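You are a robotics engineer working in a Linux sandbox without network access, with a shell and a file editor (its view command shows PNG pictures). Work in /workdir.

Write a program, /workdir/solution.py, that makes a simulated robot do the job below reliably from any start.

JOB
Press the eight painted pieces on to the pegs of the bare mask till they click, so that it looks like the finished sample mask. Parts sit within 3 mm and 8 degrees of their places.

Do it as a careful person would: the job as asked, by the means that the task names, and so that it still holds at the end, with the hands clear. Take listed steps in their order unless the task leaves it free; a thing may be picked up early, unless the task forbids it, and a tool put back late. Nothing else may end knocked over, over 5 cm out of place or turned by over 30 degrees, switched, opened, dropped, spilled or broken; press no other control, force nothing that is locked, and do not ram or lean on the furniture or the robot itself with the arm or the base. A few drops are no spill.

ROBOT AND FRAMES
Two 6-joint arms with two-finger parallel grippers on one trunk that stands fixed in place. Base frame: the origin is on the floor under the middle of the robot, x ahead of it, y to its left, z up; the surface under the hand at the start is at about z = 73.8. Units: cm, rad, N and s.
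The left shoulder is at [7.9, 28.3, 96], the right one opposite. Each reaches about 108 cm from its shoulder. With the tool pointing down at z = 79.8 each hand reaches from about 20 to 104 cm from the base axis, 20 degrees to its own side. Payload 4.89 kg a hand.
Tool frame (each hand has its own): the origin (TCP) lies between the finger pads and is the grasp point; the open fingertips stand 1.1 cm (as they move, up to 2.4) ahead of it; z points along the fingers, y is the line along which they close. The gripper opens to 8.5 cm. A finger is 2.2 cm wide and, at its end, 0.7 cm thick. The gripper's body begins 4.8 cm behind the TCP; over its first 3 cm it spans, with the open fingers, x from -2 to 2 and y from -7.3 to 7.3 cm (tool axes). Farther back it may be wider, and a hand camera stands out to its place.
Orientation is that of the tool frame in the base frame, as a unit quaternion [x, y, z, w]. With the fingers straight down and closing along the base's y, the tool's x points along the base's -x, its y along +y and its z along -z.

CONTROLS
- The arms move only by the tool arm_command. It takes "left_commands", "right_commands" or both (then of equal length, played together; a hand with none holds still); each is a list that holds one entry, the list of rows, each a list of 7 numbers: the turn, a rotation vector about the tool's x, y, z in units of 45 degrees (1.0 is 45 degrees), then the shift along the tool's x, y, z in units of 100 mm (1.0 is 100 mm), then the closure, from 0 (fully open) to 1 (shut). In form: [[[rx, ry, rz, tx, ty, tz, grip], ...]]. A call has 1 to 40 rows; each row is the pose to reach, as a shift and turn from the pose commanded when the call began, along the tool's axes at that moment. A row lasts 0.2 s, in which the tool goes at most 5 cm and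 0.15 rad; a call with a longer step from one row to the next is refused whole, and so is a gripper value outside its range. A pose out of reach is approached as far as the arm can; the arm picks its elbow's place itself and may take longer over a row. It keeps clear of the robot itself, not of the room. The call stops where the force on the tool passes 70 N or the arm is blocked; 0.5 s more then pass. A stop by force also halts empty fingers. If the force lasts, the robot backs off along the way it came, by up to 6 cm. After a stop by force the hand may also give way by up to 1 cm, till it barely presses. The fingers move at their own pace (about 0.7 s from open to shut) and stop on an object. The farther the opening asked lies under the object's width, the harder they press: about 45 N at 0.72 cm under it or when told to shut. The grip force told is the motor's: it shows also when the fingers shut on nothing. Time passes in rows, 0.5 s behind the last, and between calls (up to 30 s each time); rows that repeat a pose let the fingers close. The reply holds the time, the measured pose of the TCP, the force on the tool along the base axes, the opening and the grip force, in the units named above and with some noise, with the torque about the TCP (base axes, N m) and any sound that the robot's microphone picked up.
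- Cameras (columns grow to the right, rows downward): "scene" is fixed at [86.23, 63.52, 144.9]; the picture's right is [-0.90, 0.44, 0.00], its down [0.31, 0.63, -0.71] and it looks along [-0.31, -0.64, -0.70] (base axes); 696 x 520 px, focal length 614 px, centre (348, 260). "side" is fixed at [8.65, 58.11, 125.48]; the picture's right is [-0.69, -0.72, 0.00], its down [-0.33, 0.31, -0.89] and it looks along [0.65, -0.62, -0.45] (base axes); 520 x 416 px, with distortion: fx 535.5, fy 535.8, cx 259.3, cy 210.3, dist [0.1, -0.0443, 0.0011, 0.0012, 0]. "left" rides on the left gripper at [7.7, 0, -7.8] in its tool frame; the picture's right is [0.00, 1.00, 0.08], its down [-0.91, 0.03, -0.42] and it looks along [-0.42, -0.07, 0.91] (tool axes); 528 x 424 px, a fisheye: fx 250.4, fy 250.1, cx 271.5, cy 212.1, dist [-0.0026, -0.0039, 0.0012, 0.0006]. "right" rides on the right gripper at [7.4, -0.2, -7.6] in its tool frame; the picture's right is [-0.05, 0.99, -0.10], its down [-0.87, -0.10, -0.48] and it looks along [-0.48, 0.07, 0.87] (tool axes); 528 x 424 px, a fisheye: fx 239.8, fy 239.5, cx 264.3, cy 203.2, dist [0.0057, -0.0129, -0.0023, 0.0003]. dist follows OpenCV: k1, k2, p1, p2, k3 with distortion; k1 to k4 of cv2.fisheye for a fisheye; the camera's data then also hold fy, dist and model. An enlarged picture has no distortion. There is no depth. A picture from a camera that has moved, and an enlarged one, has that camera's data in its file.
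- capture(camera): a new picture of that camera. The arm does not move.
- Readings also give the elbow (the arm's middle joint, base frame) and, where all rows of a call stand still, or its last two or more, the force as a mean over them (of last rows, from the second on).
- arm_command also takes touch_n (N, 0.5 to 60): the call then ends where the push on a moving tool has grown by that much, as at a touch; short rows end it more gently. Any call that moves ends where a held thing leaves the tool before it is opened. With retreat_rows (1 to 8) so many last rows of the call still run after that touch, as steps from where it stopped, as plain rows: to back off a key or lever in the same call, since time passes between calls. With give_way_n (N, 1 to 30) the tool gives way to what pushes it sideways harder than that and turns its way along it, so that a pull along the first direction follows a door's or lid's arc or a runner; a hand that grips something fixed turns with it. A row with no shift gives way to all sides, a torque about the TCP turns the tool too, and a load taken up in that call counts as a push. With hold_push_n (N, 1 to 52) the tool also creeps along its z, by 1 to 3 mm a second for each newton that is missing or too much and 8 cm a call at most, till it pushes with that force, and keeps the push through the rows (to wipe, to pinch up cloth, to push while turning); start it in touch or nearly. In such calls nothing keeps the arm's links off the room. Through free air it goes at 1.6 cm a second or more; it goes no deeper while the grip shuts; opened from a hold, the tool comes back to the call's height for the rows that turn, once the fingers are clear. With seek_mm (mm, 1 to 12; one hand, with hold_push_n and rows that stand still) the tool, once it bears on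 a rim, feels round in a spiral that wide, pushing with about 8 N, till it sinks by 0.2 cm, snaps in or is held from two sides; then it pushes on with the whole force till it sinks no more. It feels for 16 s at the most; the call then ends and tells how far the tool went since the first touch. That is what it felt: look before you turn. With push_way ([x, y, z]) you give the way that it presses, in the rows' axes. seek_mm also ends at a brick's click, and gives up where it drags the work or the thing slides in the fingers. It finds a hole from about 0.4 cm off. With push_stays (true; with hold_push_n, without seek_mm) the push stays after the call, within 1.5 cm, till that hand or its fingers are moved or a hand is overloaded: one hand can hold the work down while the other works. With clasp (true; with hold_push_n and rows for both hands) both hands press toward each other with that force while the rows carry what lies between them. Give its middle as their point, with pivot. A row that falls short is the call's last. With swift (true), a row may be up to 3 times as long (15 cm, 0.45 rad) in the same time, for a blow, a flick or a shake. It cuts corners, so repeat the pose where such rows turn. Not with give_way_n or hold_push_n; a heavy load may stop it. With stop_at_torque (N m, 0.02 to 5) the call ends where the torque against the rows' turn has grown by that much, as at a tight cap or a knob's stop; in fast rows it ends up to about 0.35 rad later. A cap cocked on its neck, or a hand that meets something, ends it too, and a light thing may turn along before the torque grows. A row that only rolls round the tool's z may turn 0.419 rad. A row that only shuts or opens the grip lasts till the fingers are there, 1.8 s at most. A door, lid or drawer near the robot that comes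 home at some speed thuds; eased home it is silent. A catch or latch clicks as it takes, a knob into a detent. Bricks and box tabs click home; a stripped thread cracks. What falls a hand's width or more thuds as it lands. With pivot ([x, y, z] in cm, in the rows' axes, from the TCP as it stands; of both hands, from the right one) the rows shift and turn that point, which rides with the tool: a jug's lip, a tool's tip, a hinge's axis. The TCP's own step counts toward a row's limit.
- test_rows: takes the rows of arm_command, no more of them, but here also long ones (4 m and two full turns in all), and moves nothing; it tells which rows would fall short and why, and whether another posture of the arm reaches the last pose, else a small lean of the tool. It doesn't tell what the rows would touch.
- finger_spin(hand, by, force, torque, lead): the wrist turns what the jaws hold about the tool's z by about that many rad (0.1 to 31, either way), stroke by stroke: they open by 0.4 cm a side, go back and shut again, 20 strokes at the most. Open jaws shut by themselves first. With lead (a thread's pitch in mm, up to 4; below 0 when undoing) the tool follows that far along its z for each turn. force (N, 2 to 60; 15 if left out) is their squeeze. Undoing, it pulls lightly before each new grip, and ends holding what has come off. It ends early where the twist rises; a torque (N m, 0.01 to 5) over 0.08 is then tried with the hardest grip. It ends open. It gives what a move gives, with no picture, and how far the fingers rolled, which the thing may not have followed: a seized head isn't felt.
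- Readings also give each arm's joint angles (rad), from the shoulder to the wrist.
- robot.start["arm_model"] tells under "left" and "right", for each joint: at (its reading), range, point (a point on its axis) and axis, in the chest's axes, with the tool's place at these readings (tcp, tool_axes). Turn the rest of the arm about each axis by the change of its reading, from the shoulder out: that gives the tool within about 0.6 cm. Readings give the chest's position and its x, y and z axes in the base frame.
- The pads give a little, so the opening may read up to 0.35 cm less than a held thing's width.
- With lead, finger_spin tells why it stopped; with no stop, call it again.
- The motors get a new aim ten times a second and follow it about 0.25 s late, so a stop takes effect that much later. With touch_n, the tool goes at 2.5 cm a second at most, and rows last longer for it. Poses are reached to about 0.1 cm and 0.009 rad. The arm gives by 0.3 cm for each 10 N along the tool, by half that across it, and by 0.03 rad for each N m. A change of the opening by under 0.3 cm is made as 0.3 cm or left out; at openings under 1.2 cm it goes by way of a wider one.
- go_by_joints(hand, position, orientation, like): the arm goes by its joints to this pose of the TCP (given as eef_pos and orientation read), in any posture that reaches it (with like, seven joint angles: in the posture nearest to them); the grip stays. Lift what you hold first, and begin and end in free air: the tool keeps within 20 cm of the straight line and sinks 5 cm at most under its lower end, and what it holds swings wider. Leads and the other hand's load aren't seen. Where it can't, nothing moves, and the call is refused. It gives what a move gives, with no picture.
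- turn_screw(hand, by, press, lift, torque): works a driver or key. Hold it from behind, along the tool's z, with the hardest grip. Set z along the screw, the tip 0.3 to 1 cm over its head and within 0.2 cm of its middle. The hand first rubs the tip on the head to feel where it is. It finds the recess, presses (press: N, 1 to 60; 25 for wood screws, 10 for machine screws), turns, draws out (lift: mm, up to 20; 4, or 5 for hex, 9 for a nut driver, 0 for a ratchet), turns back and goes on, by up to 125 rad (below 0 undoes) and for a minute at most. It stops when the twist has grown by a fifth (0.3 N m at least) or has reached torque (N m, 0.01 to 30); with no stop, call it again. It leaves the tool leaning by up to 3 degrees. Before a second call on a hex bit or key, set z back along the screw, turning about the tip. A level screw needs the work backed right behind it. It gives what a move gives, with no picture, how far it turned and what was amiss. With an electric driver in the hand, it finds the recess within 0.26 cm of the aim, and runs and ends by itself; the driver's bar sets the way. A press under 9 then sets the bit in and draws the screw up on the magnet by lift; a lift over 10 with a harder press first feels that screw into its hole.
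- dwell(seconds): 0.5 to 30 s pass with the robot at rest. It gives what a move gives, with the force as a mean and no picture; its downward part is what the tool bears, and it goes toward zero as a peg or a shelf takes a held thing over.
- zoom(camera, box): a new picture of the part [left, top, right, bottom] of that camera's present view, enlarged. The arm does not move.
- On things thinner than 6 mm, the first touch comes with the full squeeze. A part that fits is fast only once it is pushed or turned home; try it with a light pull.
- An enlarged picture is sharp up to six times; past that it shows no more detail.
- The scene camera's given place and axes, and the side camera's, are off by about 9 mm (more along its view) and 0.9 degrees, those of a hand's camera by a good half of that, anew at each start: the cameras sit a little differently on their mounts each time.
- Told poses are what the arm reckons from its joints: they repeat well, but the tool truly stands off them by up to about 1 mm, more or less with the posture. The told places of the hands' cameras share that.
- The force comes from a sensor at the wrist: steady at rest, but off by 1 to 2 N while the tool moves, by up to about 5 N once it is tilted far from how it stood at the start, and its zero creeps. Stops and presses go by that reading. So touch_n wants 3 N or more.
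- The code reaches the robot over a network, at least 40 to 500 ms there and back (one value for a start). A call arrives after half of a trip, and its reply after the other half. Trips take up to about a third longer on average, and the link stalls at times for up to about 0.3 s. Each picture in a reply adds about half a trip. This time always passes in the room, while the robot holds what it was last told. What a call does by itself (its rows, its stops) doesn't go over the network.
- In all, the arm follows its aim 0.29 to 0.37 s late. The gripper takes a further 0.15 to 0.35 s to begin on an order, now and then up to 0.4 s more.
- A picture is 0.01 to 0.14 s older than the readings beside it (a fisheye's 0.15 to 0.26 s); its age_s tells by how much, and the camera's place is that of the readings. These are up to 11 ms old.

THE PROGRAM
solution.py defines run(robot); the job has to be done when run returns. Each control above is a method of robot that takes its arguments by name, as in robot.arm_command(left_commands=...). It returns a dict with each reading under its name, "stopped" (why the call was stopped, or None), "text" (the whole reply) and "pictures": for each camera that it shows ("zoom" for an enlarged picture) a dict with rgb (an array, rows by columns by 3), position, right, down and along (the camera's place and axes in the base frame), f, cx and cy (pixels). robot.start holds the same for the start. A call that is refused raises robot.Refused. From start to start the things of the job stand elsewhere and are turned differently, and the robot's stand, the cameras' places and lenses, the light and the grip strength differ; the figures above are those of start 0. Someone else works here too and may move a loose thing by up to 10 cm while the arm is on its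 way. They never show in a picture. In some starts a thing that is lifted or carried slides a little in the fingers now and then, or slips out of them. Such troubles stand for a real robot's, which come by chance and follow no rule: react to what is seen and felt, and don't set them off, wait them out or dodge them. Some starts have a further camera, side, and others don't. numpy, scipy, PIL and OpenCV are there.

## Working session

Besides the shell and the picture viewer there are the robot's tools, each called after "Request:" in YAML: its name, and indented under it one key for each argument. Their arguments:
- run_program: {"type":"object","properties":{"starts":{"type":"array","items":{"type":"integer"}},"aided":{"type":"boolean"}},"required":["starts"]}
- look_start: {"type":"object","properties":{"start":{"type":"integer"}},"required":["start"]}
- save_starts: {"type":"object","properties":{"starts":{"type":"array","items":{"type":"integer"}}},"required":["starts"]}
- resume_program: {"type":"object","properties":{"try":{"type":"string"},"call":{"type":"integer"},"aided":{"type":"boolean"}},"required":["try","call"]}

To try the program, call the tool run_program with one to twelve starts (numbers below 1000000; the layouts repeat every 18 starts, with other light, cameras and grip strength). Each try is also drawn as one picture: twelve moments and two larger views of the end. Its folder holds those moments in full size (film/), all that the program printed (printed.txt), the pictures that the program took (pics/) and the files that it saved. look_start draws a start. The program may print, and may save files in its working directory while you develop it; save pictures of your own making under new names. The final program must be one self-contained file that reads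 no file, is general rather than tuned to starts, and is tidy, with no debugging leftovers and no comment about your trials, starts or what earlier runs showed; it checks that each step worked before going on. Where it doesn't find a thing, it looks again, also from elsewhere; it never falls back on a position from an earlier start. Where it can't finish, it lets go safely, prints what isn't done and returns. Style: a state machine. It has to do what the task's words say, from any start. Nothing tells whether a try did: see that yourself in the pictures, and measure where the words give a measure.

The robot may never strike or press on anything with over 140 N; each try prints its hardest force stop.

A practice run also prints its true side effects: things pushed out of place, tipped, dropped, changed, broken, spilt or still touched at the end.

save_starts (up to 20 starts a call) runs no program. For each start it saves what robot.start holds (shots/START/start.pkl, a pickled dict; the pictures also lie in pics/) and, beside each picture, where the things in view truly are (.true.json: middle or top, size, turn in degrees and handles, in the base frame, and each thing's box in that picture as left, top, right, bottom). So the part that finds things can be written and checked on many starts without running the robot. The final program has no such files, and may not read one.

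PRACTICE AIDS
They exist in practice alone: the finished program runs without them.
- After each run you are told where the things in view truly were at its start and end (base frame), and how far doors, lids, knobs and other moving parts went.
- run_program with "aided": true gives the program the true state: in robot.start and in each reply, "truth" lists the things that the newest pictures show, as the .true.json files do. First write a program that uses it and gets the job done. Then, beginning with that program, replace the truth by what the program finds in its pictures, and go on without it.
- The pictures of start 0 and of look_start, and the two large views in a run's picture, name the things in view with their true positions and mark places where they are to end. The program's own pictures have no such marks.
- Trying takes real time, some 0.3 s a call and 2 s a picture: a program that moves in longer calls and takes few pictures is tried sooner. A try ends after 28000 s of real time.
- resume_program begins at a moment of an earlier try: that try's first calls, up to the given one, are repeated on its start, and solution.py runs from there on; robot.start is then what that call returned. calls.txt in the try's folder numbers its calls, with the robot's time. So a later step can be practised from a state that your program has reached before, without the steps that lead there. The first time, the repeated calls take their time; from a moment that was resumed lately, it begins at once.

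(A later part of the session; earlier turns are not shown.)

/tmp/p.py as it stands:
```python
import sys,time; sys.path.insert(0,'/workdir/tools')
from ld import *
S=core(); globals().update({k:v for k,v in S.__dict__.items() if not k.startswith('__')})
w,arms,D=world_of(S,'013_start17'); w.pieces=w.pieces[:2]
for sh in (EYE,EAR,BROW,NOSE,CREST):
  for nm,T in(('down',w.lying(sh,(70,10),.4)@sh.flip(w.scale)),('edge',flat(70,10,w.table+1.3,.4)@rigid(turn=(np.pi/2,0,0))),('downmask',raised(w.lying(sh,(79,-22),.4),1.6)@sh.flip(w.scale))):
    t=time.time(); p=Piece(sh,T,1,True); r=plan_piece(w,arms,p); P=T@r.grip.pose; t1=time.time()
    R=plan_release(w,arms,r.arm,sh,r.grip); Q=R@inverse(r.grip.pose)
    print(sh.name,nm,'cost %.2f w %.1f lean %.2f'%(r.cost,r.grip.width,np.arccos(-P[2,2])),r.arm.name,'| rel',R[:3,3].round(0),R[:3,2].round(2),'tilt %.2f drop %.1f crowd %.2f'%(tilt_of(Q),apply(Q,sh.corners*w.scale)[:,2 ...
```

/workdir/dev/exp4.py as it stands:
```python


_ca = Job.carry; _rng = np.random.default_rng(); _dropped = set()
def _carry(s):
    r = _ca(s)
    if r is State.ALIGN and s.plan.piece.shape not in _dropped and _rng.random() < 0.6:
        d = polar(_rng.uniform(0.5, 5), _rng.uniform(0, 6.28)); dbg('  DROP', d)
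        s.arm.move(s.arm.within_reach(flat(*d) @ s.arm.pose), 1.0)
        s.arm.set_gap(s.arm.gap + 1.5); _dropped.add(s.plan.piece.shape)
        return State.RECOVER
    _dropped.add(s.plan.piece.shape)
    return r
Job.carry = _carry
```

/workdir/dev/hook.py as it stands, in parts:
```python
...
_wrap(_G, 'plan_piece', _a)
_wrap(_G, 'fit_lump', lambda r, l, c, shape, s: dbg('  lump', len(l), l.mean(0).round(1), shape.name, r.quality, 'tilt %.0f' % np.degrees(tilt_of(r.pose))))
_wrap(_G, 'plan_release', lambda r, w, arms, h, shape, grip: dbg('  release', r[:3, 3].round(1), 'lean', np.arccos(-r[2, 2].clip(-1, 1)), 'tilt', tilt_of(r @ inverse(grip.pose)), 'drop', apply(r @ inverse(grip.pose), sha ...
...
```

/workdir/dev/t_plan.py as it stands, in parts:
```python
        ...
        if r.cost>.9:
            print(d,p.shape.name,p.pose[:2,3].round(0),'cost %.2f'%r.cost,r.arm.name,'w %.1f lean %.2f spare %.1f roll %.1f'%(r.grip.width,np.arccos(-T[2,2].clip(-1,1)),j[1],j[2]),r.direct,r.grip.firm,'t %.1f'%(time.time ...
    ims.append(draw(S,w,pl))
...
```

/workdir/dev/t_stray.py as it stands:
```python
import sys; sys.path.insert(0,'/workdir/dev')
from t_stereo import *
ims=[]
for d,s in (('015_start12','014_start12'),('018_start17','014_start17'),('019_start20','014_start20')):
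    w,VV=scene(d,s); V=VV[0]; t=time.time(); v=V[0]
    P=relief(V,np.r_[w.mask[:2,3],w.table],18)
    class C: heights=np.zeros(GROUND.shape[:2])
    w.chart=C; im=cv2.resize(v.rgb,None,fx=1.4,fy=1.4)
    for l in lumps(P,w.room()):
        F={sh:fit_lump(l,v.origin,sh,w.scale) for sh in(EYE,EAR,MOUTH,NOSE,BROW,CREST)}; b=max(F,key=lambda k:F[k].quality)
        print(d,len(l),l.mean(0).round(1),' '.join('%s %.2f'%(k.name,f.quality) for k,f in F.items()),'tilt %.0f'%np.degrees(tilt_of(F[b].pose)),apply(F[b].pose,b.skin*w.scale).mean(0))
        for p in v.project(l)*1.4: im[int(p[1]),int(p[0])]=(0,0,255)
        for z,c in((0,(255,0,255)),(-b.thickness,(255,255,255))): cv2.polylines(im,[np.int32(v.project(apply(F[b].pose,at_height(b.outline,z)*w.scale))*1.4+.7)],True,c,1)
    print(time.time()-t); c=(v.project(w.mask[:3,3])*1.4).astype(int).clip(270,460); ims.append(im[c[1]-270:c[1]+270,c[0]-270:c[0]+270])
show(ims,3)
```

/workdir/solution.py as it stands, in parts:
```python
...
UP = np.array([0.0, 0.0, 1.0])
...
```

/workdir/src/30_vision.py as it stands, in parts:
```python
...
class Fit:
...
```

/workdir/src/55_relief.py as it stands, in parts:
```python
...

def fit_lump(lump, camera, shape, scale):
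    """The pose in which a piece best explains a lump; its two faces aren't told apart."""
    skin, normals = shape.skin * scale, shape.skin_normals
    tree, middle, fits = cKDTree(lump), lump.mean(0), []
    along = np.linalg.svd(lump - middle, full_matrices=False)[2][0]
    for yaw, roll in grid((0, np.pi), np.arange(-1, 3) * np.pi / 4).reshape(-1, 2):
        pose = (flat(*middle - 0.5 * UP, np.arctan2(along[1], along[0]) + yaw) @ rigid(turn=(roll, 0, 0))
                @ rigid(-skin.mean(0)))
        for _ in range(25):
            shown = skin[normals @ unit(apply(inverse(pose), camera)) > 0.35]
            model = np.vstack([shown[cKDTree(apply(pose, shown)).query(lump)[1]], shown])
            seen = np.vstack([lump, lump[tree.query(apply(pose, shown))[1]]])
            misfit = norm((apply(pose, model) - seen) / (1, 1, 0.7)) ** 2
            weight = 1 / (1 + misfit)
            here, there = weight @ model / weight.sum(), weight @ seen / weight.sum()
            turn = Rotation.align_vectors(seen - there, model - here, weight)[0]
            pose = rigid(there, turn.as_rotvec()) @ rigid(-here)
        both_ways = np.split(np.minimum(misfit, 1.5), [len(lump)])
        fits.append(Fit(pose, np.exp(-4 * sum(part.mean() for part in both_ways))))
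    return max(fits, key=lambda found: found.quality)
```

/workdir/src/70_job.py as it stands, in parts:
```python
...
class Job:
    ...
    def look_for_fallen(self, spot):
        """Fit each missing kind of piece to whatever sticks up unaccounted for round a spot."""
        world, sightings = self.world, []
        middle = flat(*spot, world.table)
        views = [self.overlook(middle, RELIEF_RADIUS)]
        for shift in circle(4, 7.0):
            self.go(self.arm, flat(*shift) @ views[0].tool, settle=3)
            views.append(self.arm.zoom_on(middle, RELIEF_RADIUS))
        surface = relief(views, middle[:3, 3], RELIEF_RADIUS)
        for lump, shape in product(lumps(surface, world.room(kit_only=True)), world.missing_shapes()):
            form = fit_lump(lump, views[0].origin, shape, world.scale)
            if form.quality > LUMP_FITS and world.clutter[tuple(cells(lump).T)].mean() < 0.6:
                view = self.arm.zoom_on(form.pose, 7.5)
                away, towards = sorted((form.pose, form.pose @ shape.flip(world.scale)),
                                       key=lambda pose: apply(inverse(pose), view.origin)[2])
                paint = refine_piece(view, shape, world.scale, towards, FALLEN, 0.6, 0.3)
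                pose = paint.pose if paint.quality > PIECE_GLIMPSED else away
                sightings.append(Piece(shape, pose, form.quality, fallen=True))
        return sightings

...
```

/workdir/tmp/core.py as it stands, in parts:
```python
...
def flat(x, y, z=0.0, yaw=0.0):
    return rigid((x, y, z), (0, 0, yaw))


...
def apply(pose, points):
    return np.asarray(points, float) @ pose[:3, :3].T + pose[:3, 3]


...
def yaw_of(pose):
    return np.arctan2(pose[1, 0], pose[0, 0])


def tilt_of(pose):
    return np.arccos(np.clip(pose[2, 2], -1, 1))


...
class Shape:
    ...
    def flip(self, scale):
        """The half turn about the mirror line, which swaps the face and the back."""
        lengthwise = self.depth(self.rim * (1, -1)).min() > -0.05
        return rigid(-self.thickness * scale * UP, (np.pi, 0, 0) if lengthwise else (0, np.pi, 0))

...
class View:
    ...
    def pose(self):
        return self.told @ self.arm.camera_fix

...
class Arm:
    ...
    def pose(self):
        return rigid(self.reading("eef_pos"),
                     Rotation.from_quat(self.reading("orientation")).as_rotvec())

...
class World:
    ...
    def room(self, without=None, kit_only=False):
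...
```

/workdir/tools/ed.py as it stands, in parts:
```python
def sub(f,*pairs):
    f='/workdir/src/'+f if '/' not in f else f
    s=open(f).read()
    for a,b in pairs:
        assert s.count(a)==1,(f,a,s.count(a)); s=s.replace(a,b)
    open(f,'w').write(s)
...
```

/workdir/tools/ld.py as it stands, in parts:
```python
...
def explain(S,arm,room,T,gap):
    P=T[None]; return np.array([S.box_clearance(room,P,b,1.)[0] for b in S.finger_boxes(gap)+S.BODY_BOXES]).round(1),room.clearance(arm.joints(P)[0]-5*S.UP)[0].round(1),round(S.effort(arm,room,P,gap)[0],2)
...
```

```bash
cd /workdir && cat > /tmp/e.py <<'EOF'
import sys; sys.path.insert(0,'/workdir/tools')
from ed import *
sub('55_relief.py',('''        fits.append(Fit(pose, np.exp(-4 * sum(part.mean() for part in both_ways))))
''','''        aslant = abs(np.sin(2 * tilt_of(pose)))  # pieces rather rest flat or on edge
        fits.append(Fit(pose, np.exp(-4 * sum(map(np.mean, both_ways)) - 0.15 * aslant)))
'''),
('''def fit_lump(lump, camera, shape, scale):''','''def fit_lump(lump, camera, shape, scale, table):'''),
('''    return max(fits, key=lambda found: found.quality)
''','''    best = max(fits, key=lambda found: found.quality)
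    x, y, height = apply(best.pose, (0, 0, -shape.thickness * scale / 2)) - table * UP
    if height < shape.thickness * scale / 2 + 0.3:
        upright = best.pose if best.pose[2, 2] > 0 else best.pose @ shape.flip(scale)
        best.pose = flat(x, y, table + shape.thickness * scale, yaw_of(upright))
    return best
'''))
sub('70_job.py',('views[0].origin, shape, world.scale)','views[0].origin, shape, world.scale, world.table)'))
sub('/workdir/dev/hook.py',('lambda r, l, c, shape, s:','lambda r, l, c, shape, *a:'))
sub('/workdir/dev/t_stray.py',('sh,w.scale)','sh,w.scale,w.table)'))
sub('/workdir/dev/t_plan.py',('r.grip.firm,',''),(',*explain(S,r.arm,w.room(p),T,r.grip.width+1.6)',''))
EOF
python3 /tmp/e.py; sed -i 's/70,10/62,-3/g' /tmp/p.py; python3 /tmp/p.py | grep -v downmask; python3 dev/t_plan.py 011_start3 011_start8 013_start13 013_start17 | cut -c1-110; ./mk.sh dev/exp4.py
```

```text
eye down cost 3.60 w 3.0 lean 0.65 right | rel [ 63. -32.  78.] [-0.53 -0.82 -0.22] tilt 1.14 drop 3.0 crowd 0.00 0.7 0.3
eye edge cost 2.35 w 1.1 lean 0.00 right | rel [ 64. -26.  78.] [ 0.   -0.78 -0.62] tilt 0.67 drop 2.0 crowd 0.00 1.3 0.3
ear down cost 3.63 w 2.1 lean 0.65 right | rel [ 60. -26.  79.] [-0.54 -0.84 -0.07] tilt 0.99 drop 4.0 crowd 0.00 0.7 0.2
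ear edge cost 2.38 w 1.1 lean 0.00 right | rel [ 64. -26.  79.] [ 0.   -0.78 -0.62] tilt 0.67 drop 3.0 crowd 0.00 1.3 0.3
brow down cost 3.65 w 1.6 lean 0.65 right | rel [ 59. -22.  79.] [-0.54 -0.84 -0.07] tilt 0.99 drop 2.0 crowd 0.00 0.5 0.2
brow edge cost 2.40 w 1.1 lean 0.00 right | rel [ 62. -28.  78.] [ 0.78 -0.06 -0.62] tilt 0.67 drop 2.0 crowd 0.00 1.0 0.2
nose down cost 3.56 w 2.6 lean 0.65 right | rel [ 60. -25.  80.] [-0.54 -0.84 -0.07] tilt 0.99 drop 3.0 crowd 0.00 1.3 0.3
nose edge cost 2.31 w 1.7 lean 0.00 right | rel [ 66. -27.  78.] [-0.66 -0.42 -0.62] tilt 0.67 drop 2.0 crowd 0.00 1.3 0.3
crest down cost 3.60 w 2.7 lean 0.65 right | rel [ 59. -22.  79.] [-0.54 -0.84 -0.07] tilt 0.99 drop 4.0 crowd 0.00 0.7 0.3
crest edge cost 2.35 w 1.1 lean 0.00 right | rel [ 66. -27.  78.] [-0.66 -0.42 -0.62] tilt 0.67 drop 2.0 crowd 0.00 1.3 0.3
011_start3 crest [102.   1.] cost 3.29 right w 3.7 lean 0.80 spare 1.4 roll 2.8 False t 0.7
011_start8 eye [106.  14.] cost 2.59 left w 3.4 lean 0.80 spare 1.1 roll 2.8 True t 0.7
013_start13 brow [ 83. -10.] cost 1.36 right w 1.6 lean 0.00 spare 9.4 roll -0.9 False t 0.5
013_start13 ear [ 79. -21.] cost 2.46 right w 5.0 lean 0.12 spare 16.3 roll 1.7 False t 0.7
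013_start13 mouth [100.  38.] cost 2.35 left w 2.5 lean 0.24 spare 1.4 roll -1.8 True t 0.6
013_start17 eye [95. -2.] cost 0.98 right w 3.0 lean 0.36 spare 2.4 roll 2.6 True t 0.1
013_start17 brow [84. 18.] cost 1.58 left w 1.6 lean 0.24 spare 8.1 roll 1.3 False t 0.5
1787 solution.py
```

Request:
run_program:
  starts: [17,12,20,25]

```text
start 17: the program ran to its end; ended at 1572 s after 740 calls; force stops 0; side effects: none; picture: runs/020_start17/film.png
truly, at the start (base frame, cm): 
truly, at the end (base frame, cm): bare mask middle [82.2, -19.7, 74.9], turned -120.0 degrees; mask nose middle [81.2, -19.2, 76.0], turned -120.0 degrees; mask eye middle [82.0, -23.8, 75.7], turned -134.0 degrees; mask eye middle [85.6, -17.6, 75.7], turned -64.0 degrees; mask brow middle [86.8, -22.4, 75.7], turned -120.0 degrees; mask mouth middle [76.2, -16.2, 75.7], turned -120.0 degrees; mask ear middle [78.5, -27.1, 75.7], turned -121.0 degrees; mask ear middle [86.7, -12.9, 75.7], turned 60.0 degrees; mask crest middle [95.7, -23.0, 74.1], turned -121.0 degrees; green tag middle [67.5, -59.0, 75.4], turned -1.0 degrees
Not done: crest (not fitted)

start 12: the program ran to its end; ended at 1635 s after 825 calls; force stops 0; side effects: mask eye1 on the floor; picture: runs/020_start12/film.png
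truly, at the start (base frame, cm): bare mask middle [60.9, 9.9, 74.9], turned 107.0 degrees; mask nose middle [74.0, -5.4, 74.4], turned 46.0 degrees; mask eye middle [97.1, -11.6, 74.1], turned -177.0 degrees; mask eye middle [84.2, 12.9, 74.1], turned -42.0 degrees; mask brow middle [43.0, 39.8, 74.1], turned -22.0 degrees; mask mouth middle [76.4, 32.6, 74.1], turned 28.0 degrees; mask ear middle [72.8, -12.9, 74.1], turned -98.0 degrees; mask ear middle [67.7, -19.5, 74.1], turned -94.0 degrees; mask crest middle [80.1, -0.1, 74.1], turned 70.0 degrees; green tag middle [65.2, -28.4, 75.2], turned 5.0 degrees; orange tag middle [65.9, -36.6, 75.2], turned 5.0 degrees; drying board middle [72.1, -32.0, 74.3], turned -85.0 degrees; red tag middle [78.3, -27.4, 75.2], turned 5.0 degrees; blue tag middle [78.9, -35.6, 75.2], turned -175.0 degrees; sample mask middle [98.3, 16.0, 87.6], turned -85.0 degrees
truly, at the end (base frame, cm): bare mask middle [58.3, -0.2, 74.9], turned 83.0 degrees; mask nose middle [59.5, -0.3, 76.1], turned 83.0 degrees; mask eye middle [55.8, -3.8, 75.8], turned 21.0 degrees; mask eye middle [-25.2, -86.0, 1.1], turned 146.0 degrees; mask brow middle [52.6, 0.5, 75.8], turned 83.0 degrees; mask mouth middle [65.7, -1.0, 75.8], turned -97.0 degrees; mask ear middle [58.8, 8.6, 75.8], turned -97.0 degrees; mask ear middle [56.8, -8.8, 75.8], turned -96.0 degrees; mask crest middle [48.5, 1.0, 75.8], turned 84.0 degrees; orange tag middle [65.9, -36.6, 75.2], turned 5.0 degrees; thumb nut middle [66.6, -46.6, 74.1], turned -122.0 degrees
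Not done: eye (not seen in its place)

start 20: the program ran to its end; ended at 1215 s after 627 calls; force stops 0; side effects: none; picture: runs/020_start20/film.png
truly, at the start (base frame, cm): bare mask middle [56.3, 18.4, 75.2], turned -138.0 degrees; mask nose middle [79.6, 28.5, 74.7], turned 137.0 degrees; mask eye middle [85.5, -13.3, 74.4], turned 57.0 degrees; mask eye middle [63.4, -0.2, 74.4], turned -15.0 degrees; mask brow middle [47.8, 51.6, 74.4], turned 155.0 degrees; mask mouth middle [63.4, 47.0, 74.4], turned -139.0 degrees; mask ear middle [69.9, -10.3, 74.4], turned 146.0 degrees; mask ear middle [80.7, 5.8, 74.4], turned -164.0 degrees; mask crest middle [71.9, 35.6, 74.4], turned -64.0 degrees; green tag middle [79.5, -24.2, 75.6], turned 8.0 degrees; brown paint bottle middle [91.2, -1.9, 78.6], turned -128.0 degrees; orange tag middle [80.6, -32.7, 75.6], turned 8.0 degrees; drying board middle [86.8, -27.5, 74.6], turned -82.0 degrees; sample mask middle [99.8, 27.9, 88.9], turned -75.0 degrees; red tag middle [93.0, -22.4, 75.6], turned 8.0 degrees; washi tape middle [47.3, 74.8, 74.7], turned -37.0 degrees
truly, at the end (base frame, cm): bare mask middle [56.3, 18.4, 75.2], turned -138.0 degrees; mask nose middle [55.4, 19.4, 76.5], turned -138.0 degrees; mask eye middle [54.6, 14.0, 76.2], turned 55.0 degrees; mask eye middle [60.8, 19.6, 76.2], turned -5.0 degrees; mask brow middle [60.4, 13.8, 76.2], turned -138.0 degrees; mask mouth middle [50.9, 24.4, 76.2], turned -138.0 degrees; mask ear middle [49.6, 11.7, 76.2], turned 42.0 degrees; mask ear middle [63.7, 24.3, 76.2], turned -138.0 degrees; mask crest middle [63.3, 10.6, 76.2], turned -138.0 degrees
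truly, parts that move: kit box right back ear turns from 90 (shut) to 0 (open) degrees: 0 at the start, 0 to 0 on the way, 0 at the end; kit box right side turns from 90 (shut) to 0 (open) degrees: 0 at the start, 0 to 0 on the way, 0 at the end; kit box right lid wing turns from 90 (shut) to 0 (open) degrees: 0 at the start, 0 to 0 on the way, 0 at the end
grasp was cut short: stopped in row 4 (left hand): the held thing left the tool; the commanded pose is now the measured one
All eight pieces are pressed home.

start 25: the program ran to its end; ended at 1619 s after 815 calls; force stops 0; side effects: none; picture: runs/020_start25/film.png
truly, at the start (base frame, cm): bare mask middle [78.8, 5.2, 76.3], turned -73.0 degrees; mask nose middle [72.0, -27.9, 75.8], turned -96.0 degrees; mask eye middle [91.4, -10.8, 75.5], turned 103.0 degrees; mask eye middle [81.4, 37.2, 75.5], turned -89.0 degrees; mask brow middle [78.3, -21.1, 75.5], turned 19.0 degrees; mask mouth middle [62.8, 28.4, 75.5], turned -12.0 degrees; mask ear middle [55.4, 4.2, 75.5], turned 138.0 degrees; mask ear middle [81.3, 20.1, 75.5], turned 126.0 degrees; mask crest middle [74.1, 30.3, 75.5], turned 47.0 degrees; green tag middle [80.9, -36.9, 76.8], turned 50.0 degrees; red tag middle [89.8, -26.3, 76.8], turned 50.0 degrees; drying board middle [88.7, -34.4, 75.8], turned -40.0 degrees; orange tag middle [87.6, -42.5, 76.8], turned 50.0 degrees; blue tag middle [96.4, -31.9, 76.8], turned -130.0 degrees; brown paint bottle middle [100.7, -15.4, 79.8], turned 48.0 degrees; sample mask middle [102.8, 13.3, 89.0], turned -76.0 degrees
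truly, at the end (base frame, cm): bare mask middle [45.5, 27.3, 76.3], turned -41.0 degrees; mask nose middle [63.8, 13.9, 75.8], turned 1.0 degrees; mask eye middle [44.0, 31.3, 77.2], turned 13.0 degrees; mask eye middle [49.8, 26.3, 77.2], turned -66.0 degrees; mask brow middle [49.3, 31.6, 77.2], turned -41.0 degrees; mask mouth middle [70.9, 3.8, 75.5], turned -114.0 degrees; mask ear middle [53.5, -6.9, 75.5], turned -121.0 degrees; mask ear middle [81.3, 20.1, 75.5], turned 126.0 degrees; mask crest middle [52.0, 34.6, 77.2], turned -43.0 degrees; washi tape middle [51.1, 65.8, 76.0], turned -80.0 degrees; ink cube middle [35.3, 66.9, 75.9], turned -124.0 degrees
carry was cut short: stopped in row 4 (left hand): the held thing left the tool; the commanded pose is now the measured one
Not done: mouth (not fitted), nose (not fitted), ear (not fitted), ear (not fitted)
```

```bash
cd /workdir; python3 tools/rep.py s 20
```

```text
020_start17 SmKf EY:gcRSmf EY:gD EY:+ EY:+ MO:gcRSmf MO:gD MO:+ NO:gcRSmf NO:gD NO:gD NO:gD NO:+ EA:gcRSmf EA:gD EA:Smf EA:+ EA:+ BR:gD BR:+ CR:gcRSmSmSmSmSmSm. [('0.935', '73.547', '0.078')] snap 39 39 39 22 22 22 - ['81'] 
020_start12 SmKf EY:gcRSmf EY:gD EY:gD EY:gD EY:gD EY:+ EY:+ BR:gcRSmf BR:gD BR:+ CR:gcRSmf CR:+ MO:gcRSmf MO:gD MO:+ NO:gcRSmf NO:gD NO:+ EA:gcRSmf EA:gD EA:gD EA:gclMclslsipi Smf EA:gD EA:+ F. [('0.998', '73.443', '0.094')] snap 31 31 12 12 22 12 -pop, thud -thud 8 22 ['82'] 
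020_start20 SmKf EY:+ EY:+ BR:+ CR:gcRSmf CR:gD CR:+ MO:gRSmf MO:gcRSmf MO:gD MO:+ NO:gcRSmf NO:gD NO:gD NO:+ EA:+ EA:+ F. [('1.072', '73.666', '0.13')] snap 12 22 22 12 12 12 12 22 ['58'] 
020_start25 SmKf EY:gcRSmf EY:gD EY:gcRSmf EY:+ EY:+ BR:gcRSmf BR:gD BR:+ CR:gcRSmf CR:gD CR:+ MO:gcRSmf MO:gD MO:gD NO:gclMD NO:gclMD MO:gD MO:gD MO:gD MO:gD MO:gD MO:gD MO:gD . [('0.994', '74.795', '0.11')] snap 22 22 12 12 -pop -snap, thud,  ['90'] 
```

```bash
cd /workdir && ls && cat mk.sh && wc -l src/*.py && ls runs | tail -30
```

```text
dev
mk.sh
pics
runs
shots
solution.py
src
start0
tmp
tools
#!/bin/sh
cd /workdir
if [ "$1" = final ]; then cat src/*.py > solution.py; else cat src/*.py $1 dev/hook.py > solution.py; fi
python3 -c "import ast;ast.parse(open('solution.py').read())" && wc -l solution.py
  104 src/10_base.py
  169 src/20_shapes.py
  272 src/30_vision.py
  175 src/40_arm.py
  154 src/50_table.py
   75 src/55_relief.py
  314 src/60_world.py
  451 src/70_job.py
 1714 total
011_start2
011_start3
011_start4
011_start5
011_start6
011_start7
011_start8
012_start10
012_start9
013_start11
013_start12
013_start13
013_start14
013_start15
013_start16
013_start17
013_start18
014_start12
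014_start17
014_start20
014_start25
015_start12
016_start17
017_start20
018_start17
019_start20
020_start12
020_start17
020_start20
020_start25
```

```bash
cd /workdir && cat src/70_job.py
```

```text
# ------------------------------------------------------- the state machine

OVERVIEW = 36.0  # height of the TCP above the table that is clear of everything on it
LOOK_HEIGHT, SEAT_HOVER = 5.0, 3.2
ON_PEGS = 0.6  # a piece that is less than this above its place has the pegs in its holes
PIECE_SEEN, PIECE_GLIMPSED = 0.65, 0.5  # least quality of a fit to believe it
MASK_SEEN, MASK_GLIMPSED = 0.45, 0.35
LUMP_FITS = 0.3
RELIEF_RADIUS = 17.0
PRESS_FORCES = (12, 22, 31, 39, 46, 52, 52)
CALIBRATION_VIEWS = (  # distance, roll, sideways and outward lean, aside
    (34, 0, 0, 0.25, 0), (25, 1.3, 0.3, 0.2, 0), (25, 0, 0, 0.25, 0.4),
    (25, 0, 0, 0.5, 0), (25, 0, 0, 0.25, -0.4), (25, -1.3, -0.3, 0.2, 0))


class State(Enum):
    SURVEY = auto()
    FIND_MASK = auto()
    CALIBRATE = auto()
    FIND_PIECES = auto()
    FIND_FALLEN = auto()
    CHOOSE = auto()
    APPROACH = auto()
    GRASP = auto()
    CARRY = auto()
    ALIGN = auto()
    FOLLOW_MASK = auto()
    SET_ON = auto()
    INSPECT = auto()
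    PRESS = auto()
    PUT_DOWN = auto()
    RECOVER = auto()
    FINAL_CHECK = auto()
    FINISH = auto()
    END = auto()


# How often a state may be entered without a further piece getting home.
PATIENCE = {State.SURVEY: 6, State.CALIBRATE: 3, State.APPROACH: 12, State.ALIGN: 20,
            State.RECOVER: 6, State.FINAL_CHECK: 4}


class Setback(Exception):
    """A move did not get to its end."""


class Job:
    """Each state is a method that does one step, checks it and names the next state."""

    def __init__(self, robot):
        self.robot, self.world = robot, World()
        self.arms = [Arm(robot, "left"), Arm(robot, "right")]
        self.arm = self.arms[0]  # the one at work; the other waits aside
        self.visits, self.most_done = Counter(), 0
        self.overviews = []
        self.plan = self.grip = self.seat = self.turn = self.last_handled = None
        self.misses = 0

    def run(self):
        state = State.SURVEY
        while state is not State.END:
            done = sum(seat.clicked for seat in self.world.seats)
            if done > self.most_done:
                self.visits, self.most_done = Counter(), done
            self.visits[state] += 1
            if self.visits[state] > PATIENCE.get(state, 60):
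                state = State.FINISH
            try:
                state = getattr(self, state.name.lower())()
            except (Setback, self.robot.Refused) as trouble:
                print(f"{state.name.lower()} was cut short: {trouble}")
                state = State.END if state is State.FINISH else State.RECOVER
        self.report()

    def report(self):
        undone = [f"{seat.shape.name} ({seat.fault})" for seat in self.world.seats if seat.fault]
        print("Not done: " + ", ".join(undone) if undone else "All eight pieces are pressed home.")

    # ---- moving and looking

    def go(self, arm, goal, settle=0):
        world, load = self.world, None
        if self.grip and arm is self.arm:
            load = apply(inverse(self.grip.pose), self.plan.piece.shape.corners * world.scale)
        poses = route(arm, world.room(), arm.within_reach(goal), world.table + OVERVIEW, load)
        self.insist(arm.follow(poses, settle))

    @staticmethod
    def insist(stopped):
        if stopped:
            raise Setback(stopped)

    def park(self, arm):
        aside = flat(42, 46 * arm.side, self.world.table + OVERVIEW) @ POINT_DOWN
        if apart(arm.pose, aside) > 2:
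            self.go(arm, aside)

    def travel(self, arm, goal):
        """Bring an arm to rest at a pose, with the other one out of the way."""
        for other in self.arms:
            if other is not arm:
                self.park(other)
        self.arm = arm
        self.go(arm, goal, settle=3)

    def rise(self, height, settle=0):
        arm = self.arm
        self.insist(arm.move(arm.within_reach(raised(arm.pose, height)), 1.5, settle))

    def overlook(self, pose, radius):
        """An enlarged picture of a place on the table from high above."""
        arm, point = self.arm, pose[:3, 3]
        sight = unit(apply(inverse(arm.pose), point) - arm.camera)
        steep = -(arm.pose[:3, :3] @ sight)[2] > 0.85
        if not (steep and abs(sight[1]) < 0.45 and -0.35 < sight[0] < 0.2 and radius < 10):
            arm = arm if self.grip else min(self.arms, key=lambda arm: norm(arm.base - point))
            goal = arm.looking_at(point, 43, lean=(0, 0.15))
            self.travel(arm, raised(goal, self.world.table + OVERVIEW - goal[2, 3]))
        return arm.zoom_on(pose, radius)

    def track_mask(self, view, reaches):
        """Bring the mask's pose up to date if it lies about where it lay. Gives the fit's quality."""
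        world = self.world
        covers = [(seat.shape, world.home(seat)) for seat in world.seats if seat.filled]
        if self.grip:
            covers.append((self.plan.piece.shape, view.tool @ inverse(self.grip.pose)))
        edges = mask_edges(view, world.mask, world.scale, world.pegs())
        for shape, pose in covers:
            edges = edges[~view.behind(apply(world.mask, edges.points * world.scale),
                                       apply(pose, shape.corners * world.scale))]
        found = fit(view, edges, world.scale,
                    world.lying(MASK, world.mask[:2, 3], yaw_of(world.mask)), LYING, reaches)
        if found.quality > MASK_GLIMPSED:
            world.mask = found.pose
        return found.quality

    def seek_mask(self, spot, reach):
        world = self.world
        guess = world.lying(MASK, spot)
        found = find_mask(self.overlook(guess, MASK.radius + reach), world.scale, guess,
                          world.pegs(), reach, LYING if world.calibrated else UNSCALED)
        if found.quality > MASK_SEEN:
            world.mask = found.pose
        return found.quality > MASK_SEEN

    def look_for_pieces(self, spot, reach):
        """Fit each missing kind of piece, face up on the table, near a spot."""
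        world, sightings = self.world, []
        view = self.overlook(world.lying(EYE, spot), 7.5)
        for shape in world.missing_shapes():
            found = find_piece(view, shape, world.scale, world.lying(shape, spot), reach)
            sightings.append(Piece(shape, found.pose, found.quality))
        return sightings

    def look_for_fallen(self, spot):
        """Fit each missing kind of piece to whatever sticks up unaccounted for round a spot."""
        world, sightings = self.world, []
        middle = flat(*spot, world.table)
        views = [self.overlook(middle, RELIEF_RADIUS)]
        for shift in circle(4, 7.0):
            self.go(self.arm, flat(*shift) @ views[0].tool, settle=3)
            views.append(self.arm.zoom_on(middle, RELIEF_RADIUS))
        surface = relief(views, middle[:3, 3], RELIEF_RADIUS)
        for lump, shape in product(lumps(surface, world.room(kit_only=True)), world.missing_shapes()):
            form = fit_lump(lump, views[0].origin, shape, world.scale, world.table)
            if form.quality > LUMP_FITS and world.clutter[tuple(cells(lump).T)].mean() < 0.6:
                view = self.arm.zoom_on(form.pose, 7.5)
                away, towards = sorted((form.pose, form.pose @ shape.flip(world.scale)),
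                                       key=lambda pose: apply(inverse(pose), view.origin)[2])
                paint = refine_piece(view, shape, world.scale, towards, FALLEN, 0.6, 0.3)
                pose = paint.pose if paint.quality > PIECE_GLIMPSED else away
                sightings.append(Piece(shape, pose, form.quality, fallen=True))
        return sightings

    def sits_right(self, view, seat):
        world = self.world
        found = refine_piece(view, seat.shape, world.scale, world.home(seat), HELD)
        return found.quality > PIECE_SEEN and world.sits_on(seat, found.pose)

    def listen(self):
        """A snap tells that the piece at hand went home, a pop that it came loose again."""
        for sound in self.arm.heard:
            if sound in ("snap", "click", "pop"):
                self.seat.clicked = sound != "pop"
        self.arm.heard = []

    # ---- states

    def survey(self):
        """Picture the whole table, from other places each time."""
        shift = polar(5.0, 2.4 * self.visits[State.SURVEY]) * (self.visits[State.SURVEY] > 1)
        self.overviews = []
        for arm in sorted(self.arms, key=lambda arm: arm is not self.arm):
            arm.opening = FULL_GAP
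            for x, y, lean in ((-16, 38, 0), (10, 38, 0.25), (10, 12, 0.25), (-16, 12, 0)):
                place = MIDDLE + shift + (x, y * arm.side)
                self.travel(arm, rigid((*place, self.world.table + OVERVIEW), (0, -lean, 0))
                            @ POINT_DOWN)
                self.overviews.append(arm.capture())
        self.world.chart, self.world.pieces = Chart(self.overviews, self.world.table), []
        return State.FIND_MASK

    def find_mask(self):
        world = self.world
        spots = [(spot, 4) for spot in world.chart.mask_spots()]
        if world.calibrated:
            spots.insert(0, (world.mask[:2, 3], 11))
        if not any(self.seek_mask(spot, reach) for spot, reach in spots):
            return State.SURVEY
        world.chart.erase(footprint(MASK, world.mask, world.scale), 2.0)
        return State.FIND_PIECES if world.calibrated else State.CALIBRATE

    def calibrate(self):
        """Views of the mask from all round tell its size, its height and how the cameras sit."""
        world, sightings = self.world, []
        guess = world.lying(MASK, world.mask[:2, 3])
        for arm in sorted(self.arms, key=lambda arm: arm is not self.arm):
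            for distance, roll, sideways, outward, aside in CALIBRATION_VIEWS:
                poses = np.array([arm.looking_at(guess[:3, 3], distance, roll,
                                                 (sideways, outward + more), aside)
                                  for more in np.arange(0, 0.4, 0.05)])
                for pose in poses[arm.reaches(poses)][:1]:
                    self.travel(arm, pose)
                    view = arm.zoom_on(guess, MASK.radius + 1.5)
                    found = find_mask(view, 1.0, guess, world.pegs(), 4, UNSCALED)
                    if found.quality > 0.55:
                        sightings.append((view, found))
        if any(sum(view.arm is arm for view, _ in sightings) < 3 for arm in self.arms):
            return State.SURVEY
        mask, scale, fixes, misfit = calibrate(sightings)
        if misfit > 0.3:
            return State.SURVEY
        for arm in self.arms:
            arm.camera_fix = fixes[arm]
        world.mask, world.scale, world.calibrated = mask, scale, True
        world.table = mask[2, 3] - MASK.thickness * scale
        world.chart = Chart(self.overviews, world.table)
        world.chart.erase(footprint(MASK, mask, scale), 2.0)
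        return State.FIND_PIECES

    def find_pieces(self):
        """Look closely at the small things on the table."""
        world, chart, sightings = self.world, self.world.chart, []

        def search(spots, reach):
            for spot in sorted(spots, key=lambda spot: -self.arm.side * spot[1]):
                if world.missing_shapes() and norm(spot - MIDDLE) < 60:
                    sightings.extend(self.look_for_pieces(spot, reach))
                    world.note(sightings, PIECE_SEEN)

        search(chart.lone_spots(), 2.5)
        search(chart.cluster_spots(), 4)
        world.note(sightings, PIECE_GLIMPSED)
        return State.FIND_FALLEN

    def find_fallen(self):
        """A piece that is still missing may lie on the mask, on its edge or face down."""
        world = self.world
        spots = [self.last_handled] if self.last_handled is not None else []
        spots.append(world.mask[:2, 3])
        if not world.pieces:
            spots += list(MIDDLE + grid((-15, 15), (-13, 13, -39, 39)).reshape(-1, 2))
        for spot in spots:
            if world.missing_shapes():
                world.note(self.look_for_fallen(spot), LUMP_FITS)
        return State.CHOOSE

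    def choose(self):
        world, plans = self.world, []
        if not world.free_seats():
            return State.FINAL_CHECK
        order = [seat.shape for seat in world.free_seats()]
        for piece in sorted(world.pieces, key=lambda p: (not p.fallen, order.index(p.shape))):
            if piece.shape is CREST and any(plan.piece.shape is BROW for plan in plans):
                continue  # it would leave too little room for the fingers that hold the brow
            plan = plan_piece(world, self.arms, piece)
            if np.isfinite(plan.cost):
                plans.append(plan)
            if plan.cost < (np.inf if piece.fallen else 1.5):
                break
        if not plans:
            return State.SURVEY
        self.plan = min(plans, key=lambda plan: plan.cost)
        return State.APPROACH

    def approach(self):
        """Hover over the piece and see that it is still there."""
        arm, piece, grip = self.plan.arm, self.plan.piece, self.plan.grip
        arm.opening = grip.opening
        self.travel(arm, raised(piece.pose @ grip.pose, LOOK_HEIGHT))
        self.last_handled = piece.pose[:2, 3]
        if piece.fallen:
            return State.GRASP
        view = arm.zoom_on(piece.pose, piece.shape.radius + 1.5)
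        found = refine_piece(view, piece.shape, self.world.scale, piece.pose, LYING, 0.8)
        if found.quality < PIECE_SEEN:
            return State.SURVEY
        turned, piece.pose = norm(turn_of(inverse(piece.pose) @ found.pose)), found.pose
        return State.CHOOSE if turned > 0.15 else State.GRASP

    def grasp(self):
        arm, piece, grip = self.arm, self.plan.piece, self.plan.grip
        goal = piece.pose @ grip.pose
        above = raised(goal, 2.0)
        self.insist(arm.follow([*arm.between(arm.pose, above, 0.5), *arm.between(above, goal, 0.4)],
                               settle=1, touch_n=8))
        arm.set_gap(0)
        if not arm.holds or (self.plan.direct and abs(arm.gap - grip.width) > 0.5):
            return State.RECOVER
        self.world.pieces.remove(piece)
        self.grip, self.misses = Grip(inverse(piece.pose) @ arm.pose, arm.gap), 0
        self.rise(LOOK_HEIGHT)
        return State.CARRY if self.plan.direct else State.PUT_DOWN

    def carry(self):
        world = self.world
        cost, self.seat, self.turn = best_seat(world, self.arm, world.room(),
                                               self.plan.piece.shape, self.grip)
        if cost > self.plan.cost + 3:
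            return State.PUT_DOWN
        self.travel(self.arm, raised(world.home(self.seat) @ self.turn @ self.grip.pose, SEAT_HOVER))
        return State.ALIGN

    def align(self):
        """Measure the pegs and the held piece in one picture."""
        arm, world, shape = self.arm, self.world, self.seat.shape
        if self.track_mask(arm.capture(), (0.5, 0.25, 0.12)) < MASK_GLIMPSED:
            return State.FOLLOW_MASK
        held = arm.pose @ inverse(self.grip.pose)
        view = arm.zoom(np.vstack([apply(held, at_height(shape.rim * 1.3)),
                                   apply(world.home(self.seat), at_height(circle(12, 6.5), -1))]))
        self.track_mask(view, (0.18, 0.12, 0.08))
        found = refine_piece(view, shape, world.scale, held, HELD, 0.8)
        if found.quality < PIECE_SEEN:
            return State.PUT_DOWN
        self.grip.pose = inverse(found.pose) @ arm.pose
        goal = world.home(self.seat) @ self.turn @ self.grip.pose
        shifted = apart(goal, arm.pose) > 1.5 or norm(turn_of(inverse(goal) @ arm.pose)) > 0.2
        return State.CARRY if shifted or not arm.reaches(goal, 0.2, 0.02) else State.SET_ON

    def set_on(self):
        """Lower the holes over the pegs, and let go once the piece has sunk on to them."""
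        arm = self.arm
        goal = self.world.home(self.seat) @ self.turn @ self.grip.pose
        for height in (2.3, 1.55):
            self.insist(arm.move(raised(goal, height), 0.4))
        arm.heard = []
        touched = arm.follow([raised(goal, z) for z in np.arange(1.45, -0.6, -0.12)], touch_n=5)
        if arm.holds and arm.pose[2, 3] - goal[2, 3] > ON_PEGS:
            arm.push_down(8, seek_mm=3)
            arm.ease()
        if arm.holds and (not touched or arm.pose[2, 3] - goal[2, 3] > ON_PEGS):
            self.misses += 1
            self.rise(goal[2, 3] + SEAT_HOVER - arm.pose[2, 3], settle=3)
            return State.ALIGN if self.misses < 4 else State.PUT_DOWN
        arm.set_gap(self.grip.width + RELEASE_PLAY)
        self.grip, self.seat.filled, self.seat.presses = None, True, 0
        self.rise(LOOK_HEIGHT, settle=3)
        return State.INSPECT

    def inspect(self):
        """See whether the piece is on its pegs, and whether it wants pressing."""
        seat, world = self.seat, self.world
        self.listen()
        view = self.arm.zoom_on(world.home(seat), 6.5)
        seat.seen = (self.track_mask(view, (0.4, 0.2, 0.1)) > MASK_GLIMPSED
                     and self.sits_right(view, seat))
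        if not seat.seen:
            return State.FINAL_CHECK
        return State.PRESS if seat.presses < (1 if seat.clicked else 3) else State.CHOOSE

    def press(self):
        """Push on the piece with the shut fingers, harder and harder till it clicks."""
        seat = self.seat
        arm, touch = plan_press(self.world, self.arms, self.arm, seat)
        arm.opening = 0
        self.travel(arm, raised(touch, 2.5))
        seat.presses += 1
        if arm.move(raised(touch, -0.6), 0.2, touch_n=3):
            yielded = np.zeros(3)
            for force in PRESS_FORCES:
                aside = SIDEWAYS_GIVE * at_height(arm.force[:2])  # keeps the push straight
                yielded += aside
                stopped = arm.push_down(force, aside)
                self.listen()
                if seat.clicked or stopped:
                    break
            else:
                arm.move(raised(arm.pose, -0.55), 0.1, settle=3)
            arm.ease(-yielded)
        self.rise(1.5)
        arm.opening = 4.0
        self.rise(LOOK_HEIGHT - 2.5, settle=3)
        return State.INSPECT

    def follow_mask(self):
        """The mask is no longer where it lay."""
        if self.seek_mask(self.world.mask[:2, 3], 11):
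            return State.CARRY
        return State.PUT_DOWN

    def put_down(self):
        """Lay the held piece on the table, to take it anew."""
        arm, world, shape = self.arm, self.world, self.plan.piece.shape
        goal = plan_release(world, self.arms, arm, shape, self.grip)
        self.travel(arm, raised(goal, 3))
        arm.move(raised(goal, -0.5), 0.2, touch_n=4)
        arm.set_gap(arm.gap + PICK_PLAY)
        self.grip, self.last_handled = None, (goal @ inverse(self.grip.pose))[:2, 3]
        self.rise(2 * LOOK_HEIGHT)
        world.note(self.look_for_pieces(self.last_handled, 4), PIECE_GLIMPSED)
        return State.FIND_FALLEN

    def recover(self):
        """After a move that went wrong: free the hand and look at everything anew."""
        arm = self.arm
        arm.rest()
        if self.grip and arm.holds:
            self.rise(3)
            return State.PUT_DOWN
        self.grip, self.last_handled = None, arm.pose[:2, 3]
        arm.set_gap(arm.gap + 1)
        self.rise(LOOK_HEIGHT)
        return State.SURVEY

    def final_check(self):
        """Look at the whole mask: every piece must sit in its place and must have clicked."""
        world = self.world
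        if not self.seek_mask(world.mask[:2, 3], 11):
            return State.SURVEY
        for seat in world.seats:
            if seat.filled:
                seat.seen = self.sits_right(self.arm.zoom_on(world.home(seat), 6), seat)
                seat.filled = seat.seen or seat.clicked
        for self.seat in world.seats:
            if self.seat.filled and not self.seat.clicked and self.seat.presses < 3:
                return State.PRESS
        return State.SURVEY if world.free_seats() else State.FINISH

    def finish(self):
        if self.grip:
            self.put_down()
        for arm in self.arms:
            self.park(arm)
        return State.END


def run(robot):
    Job(robot).run()
```

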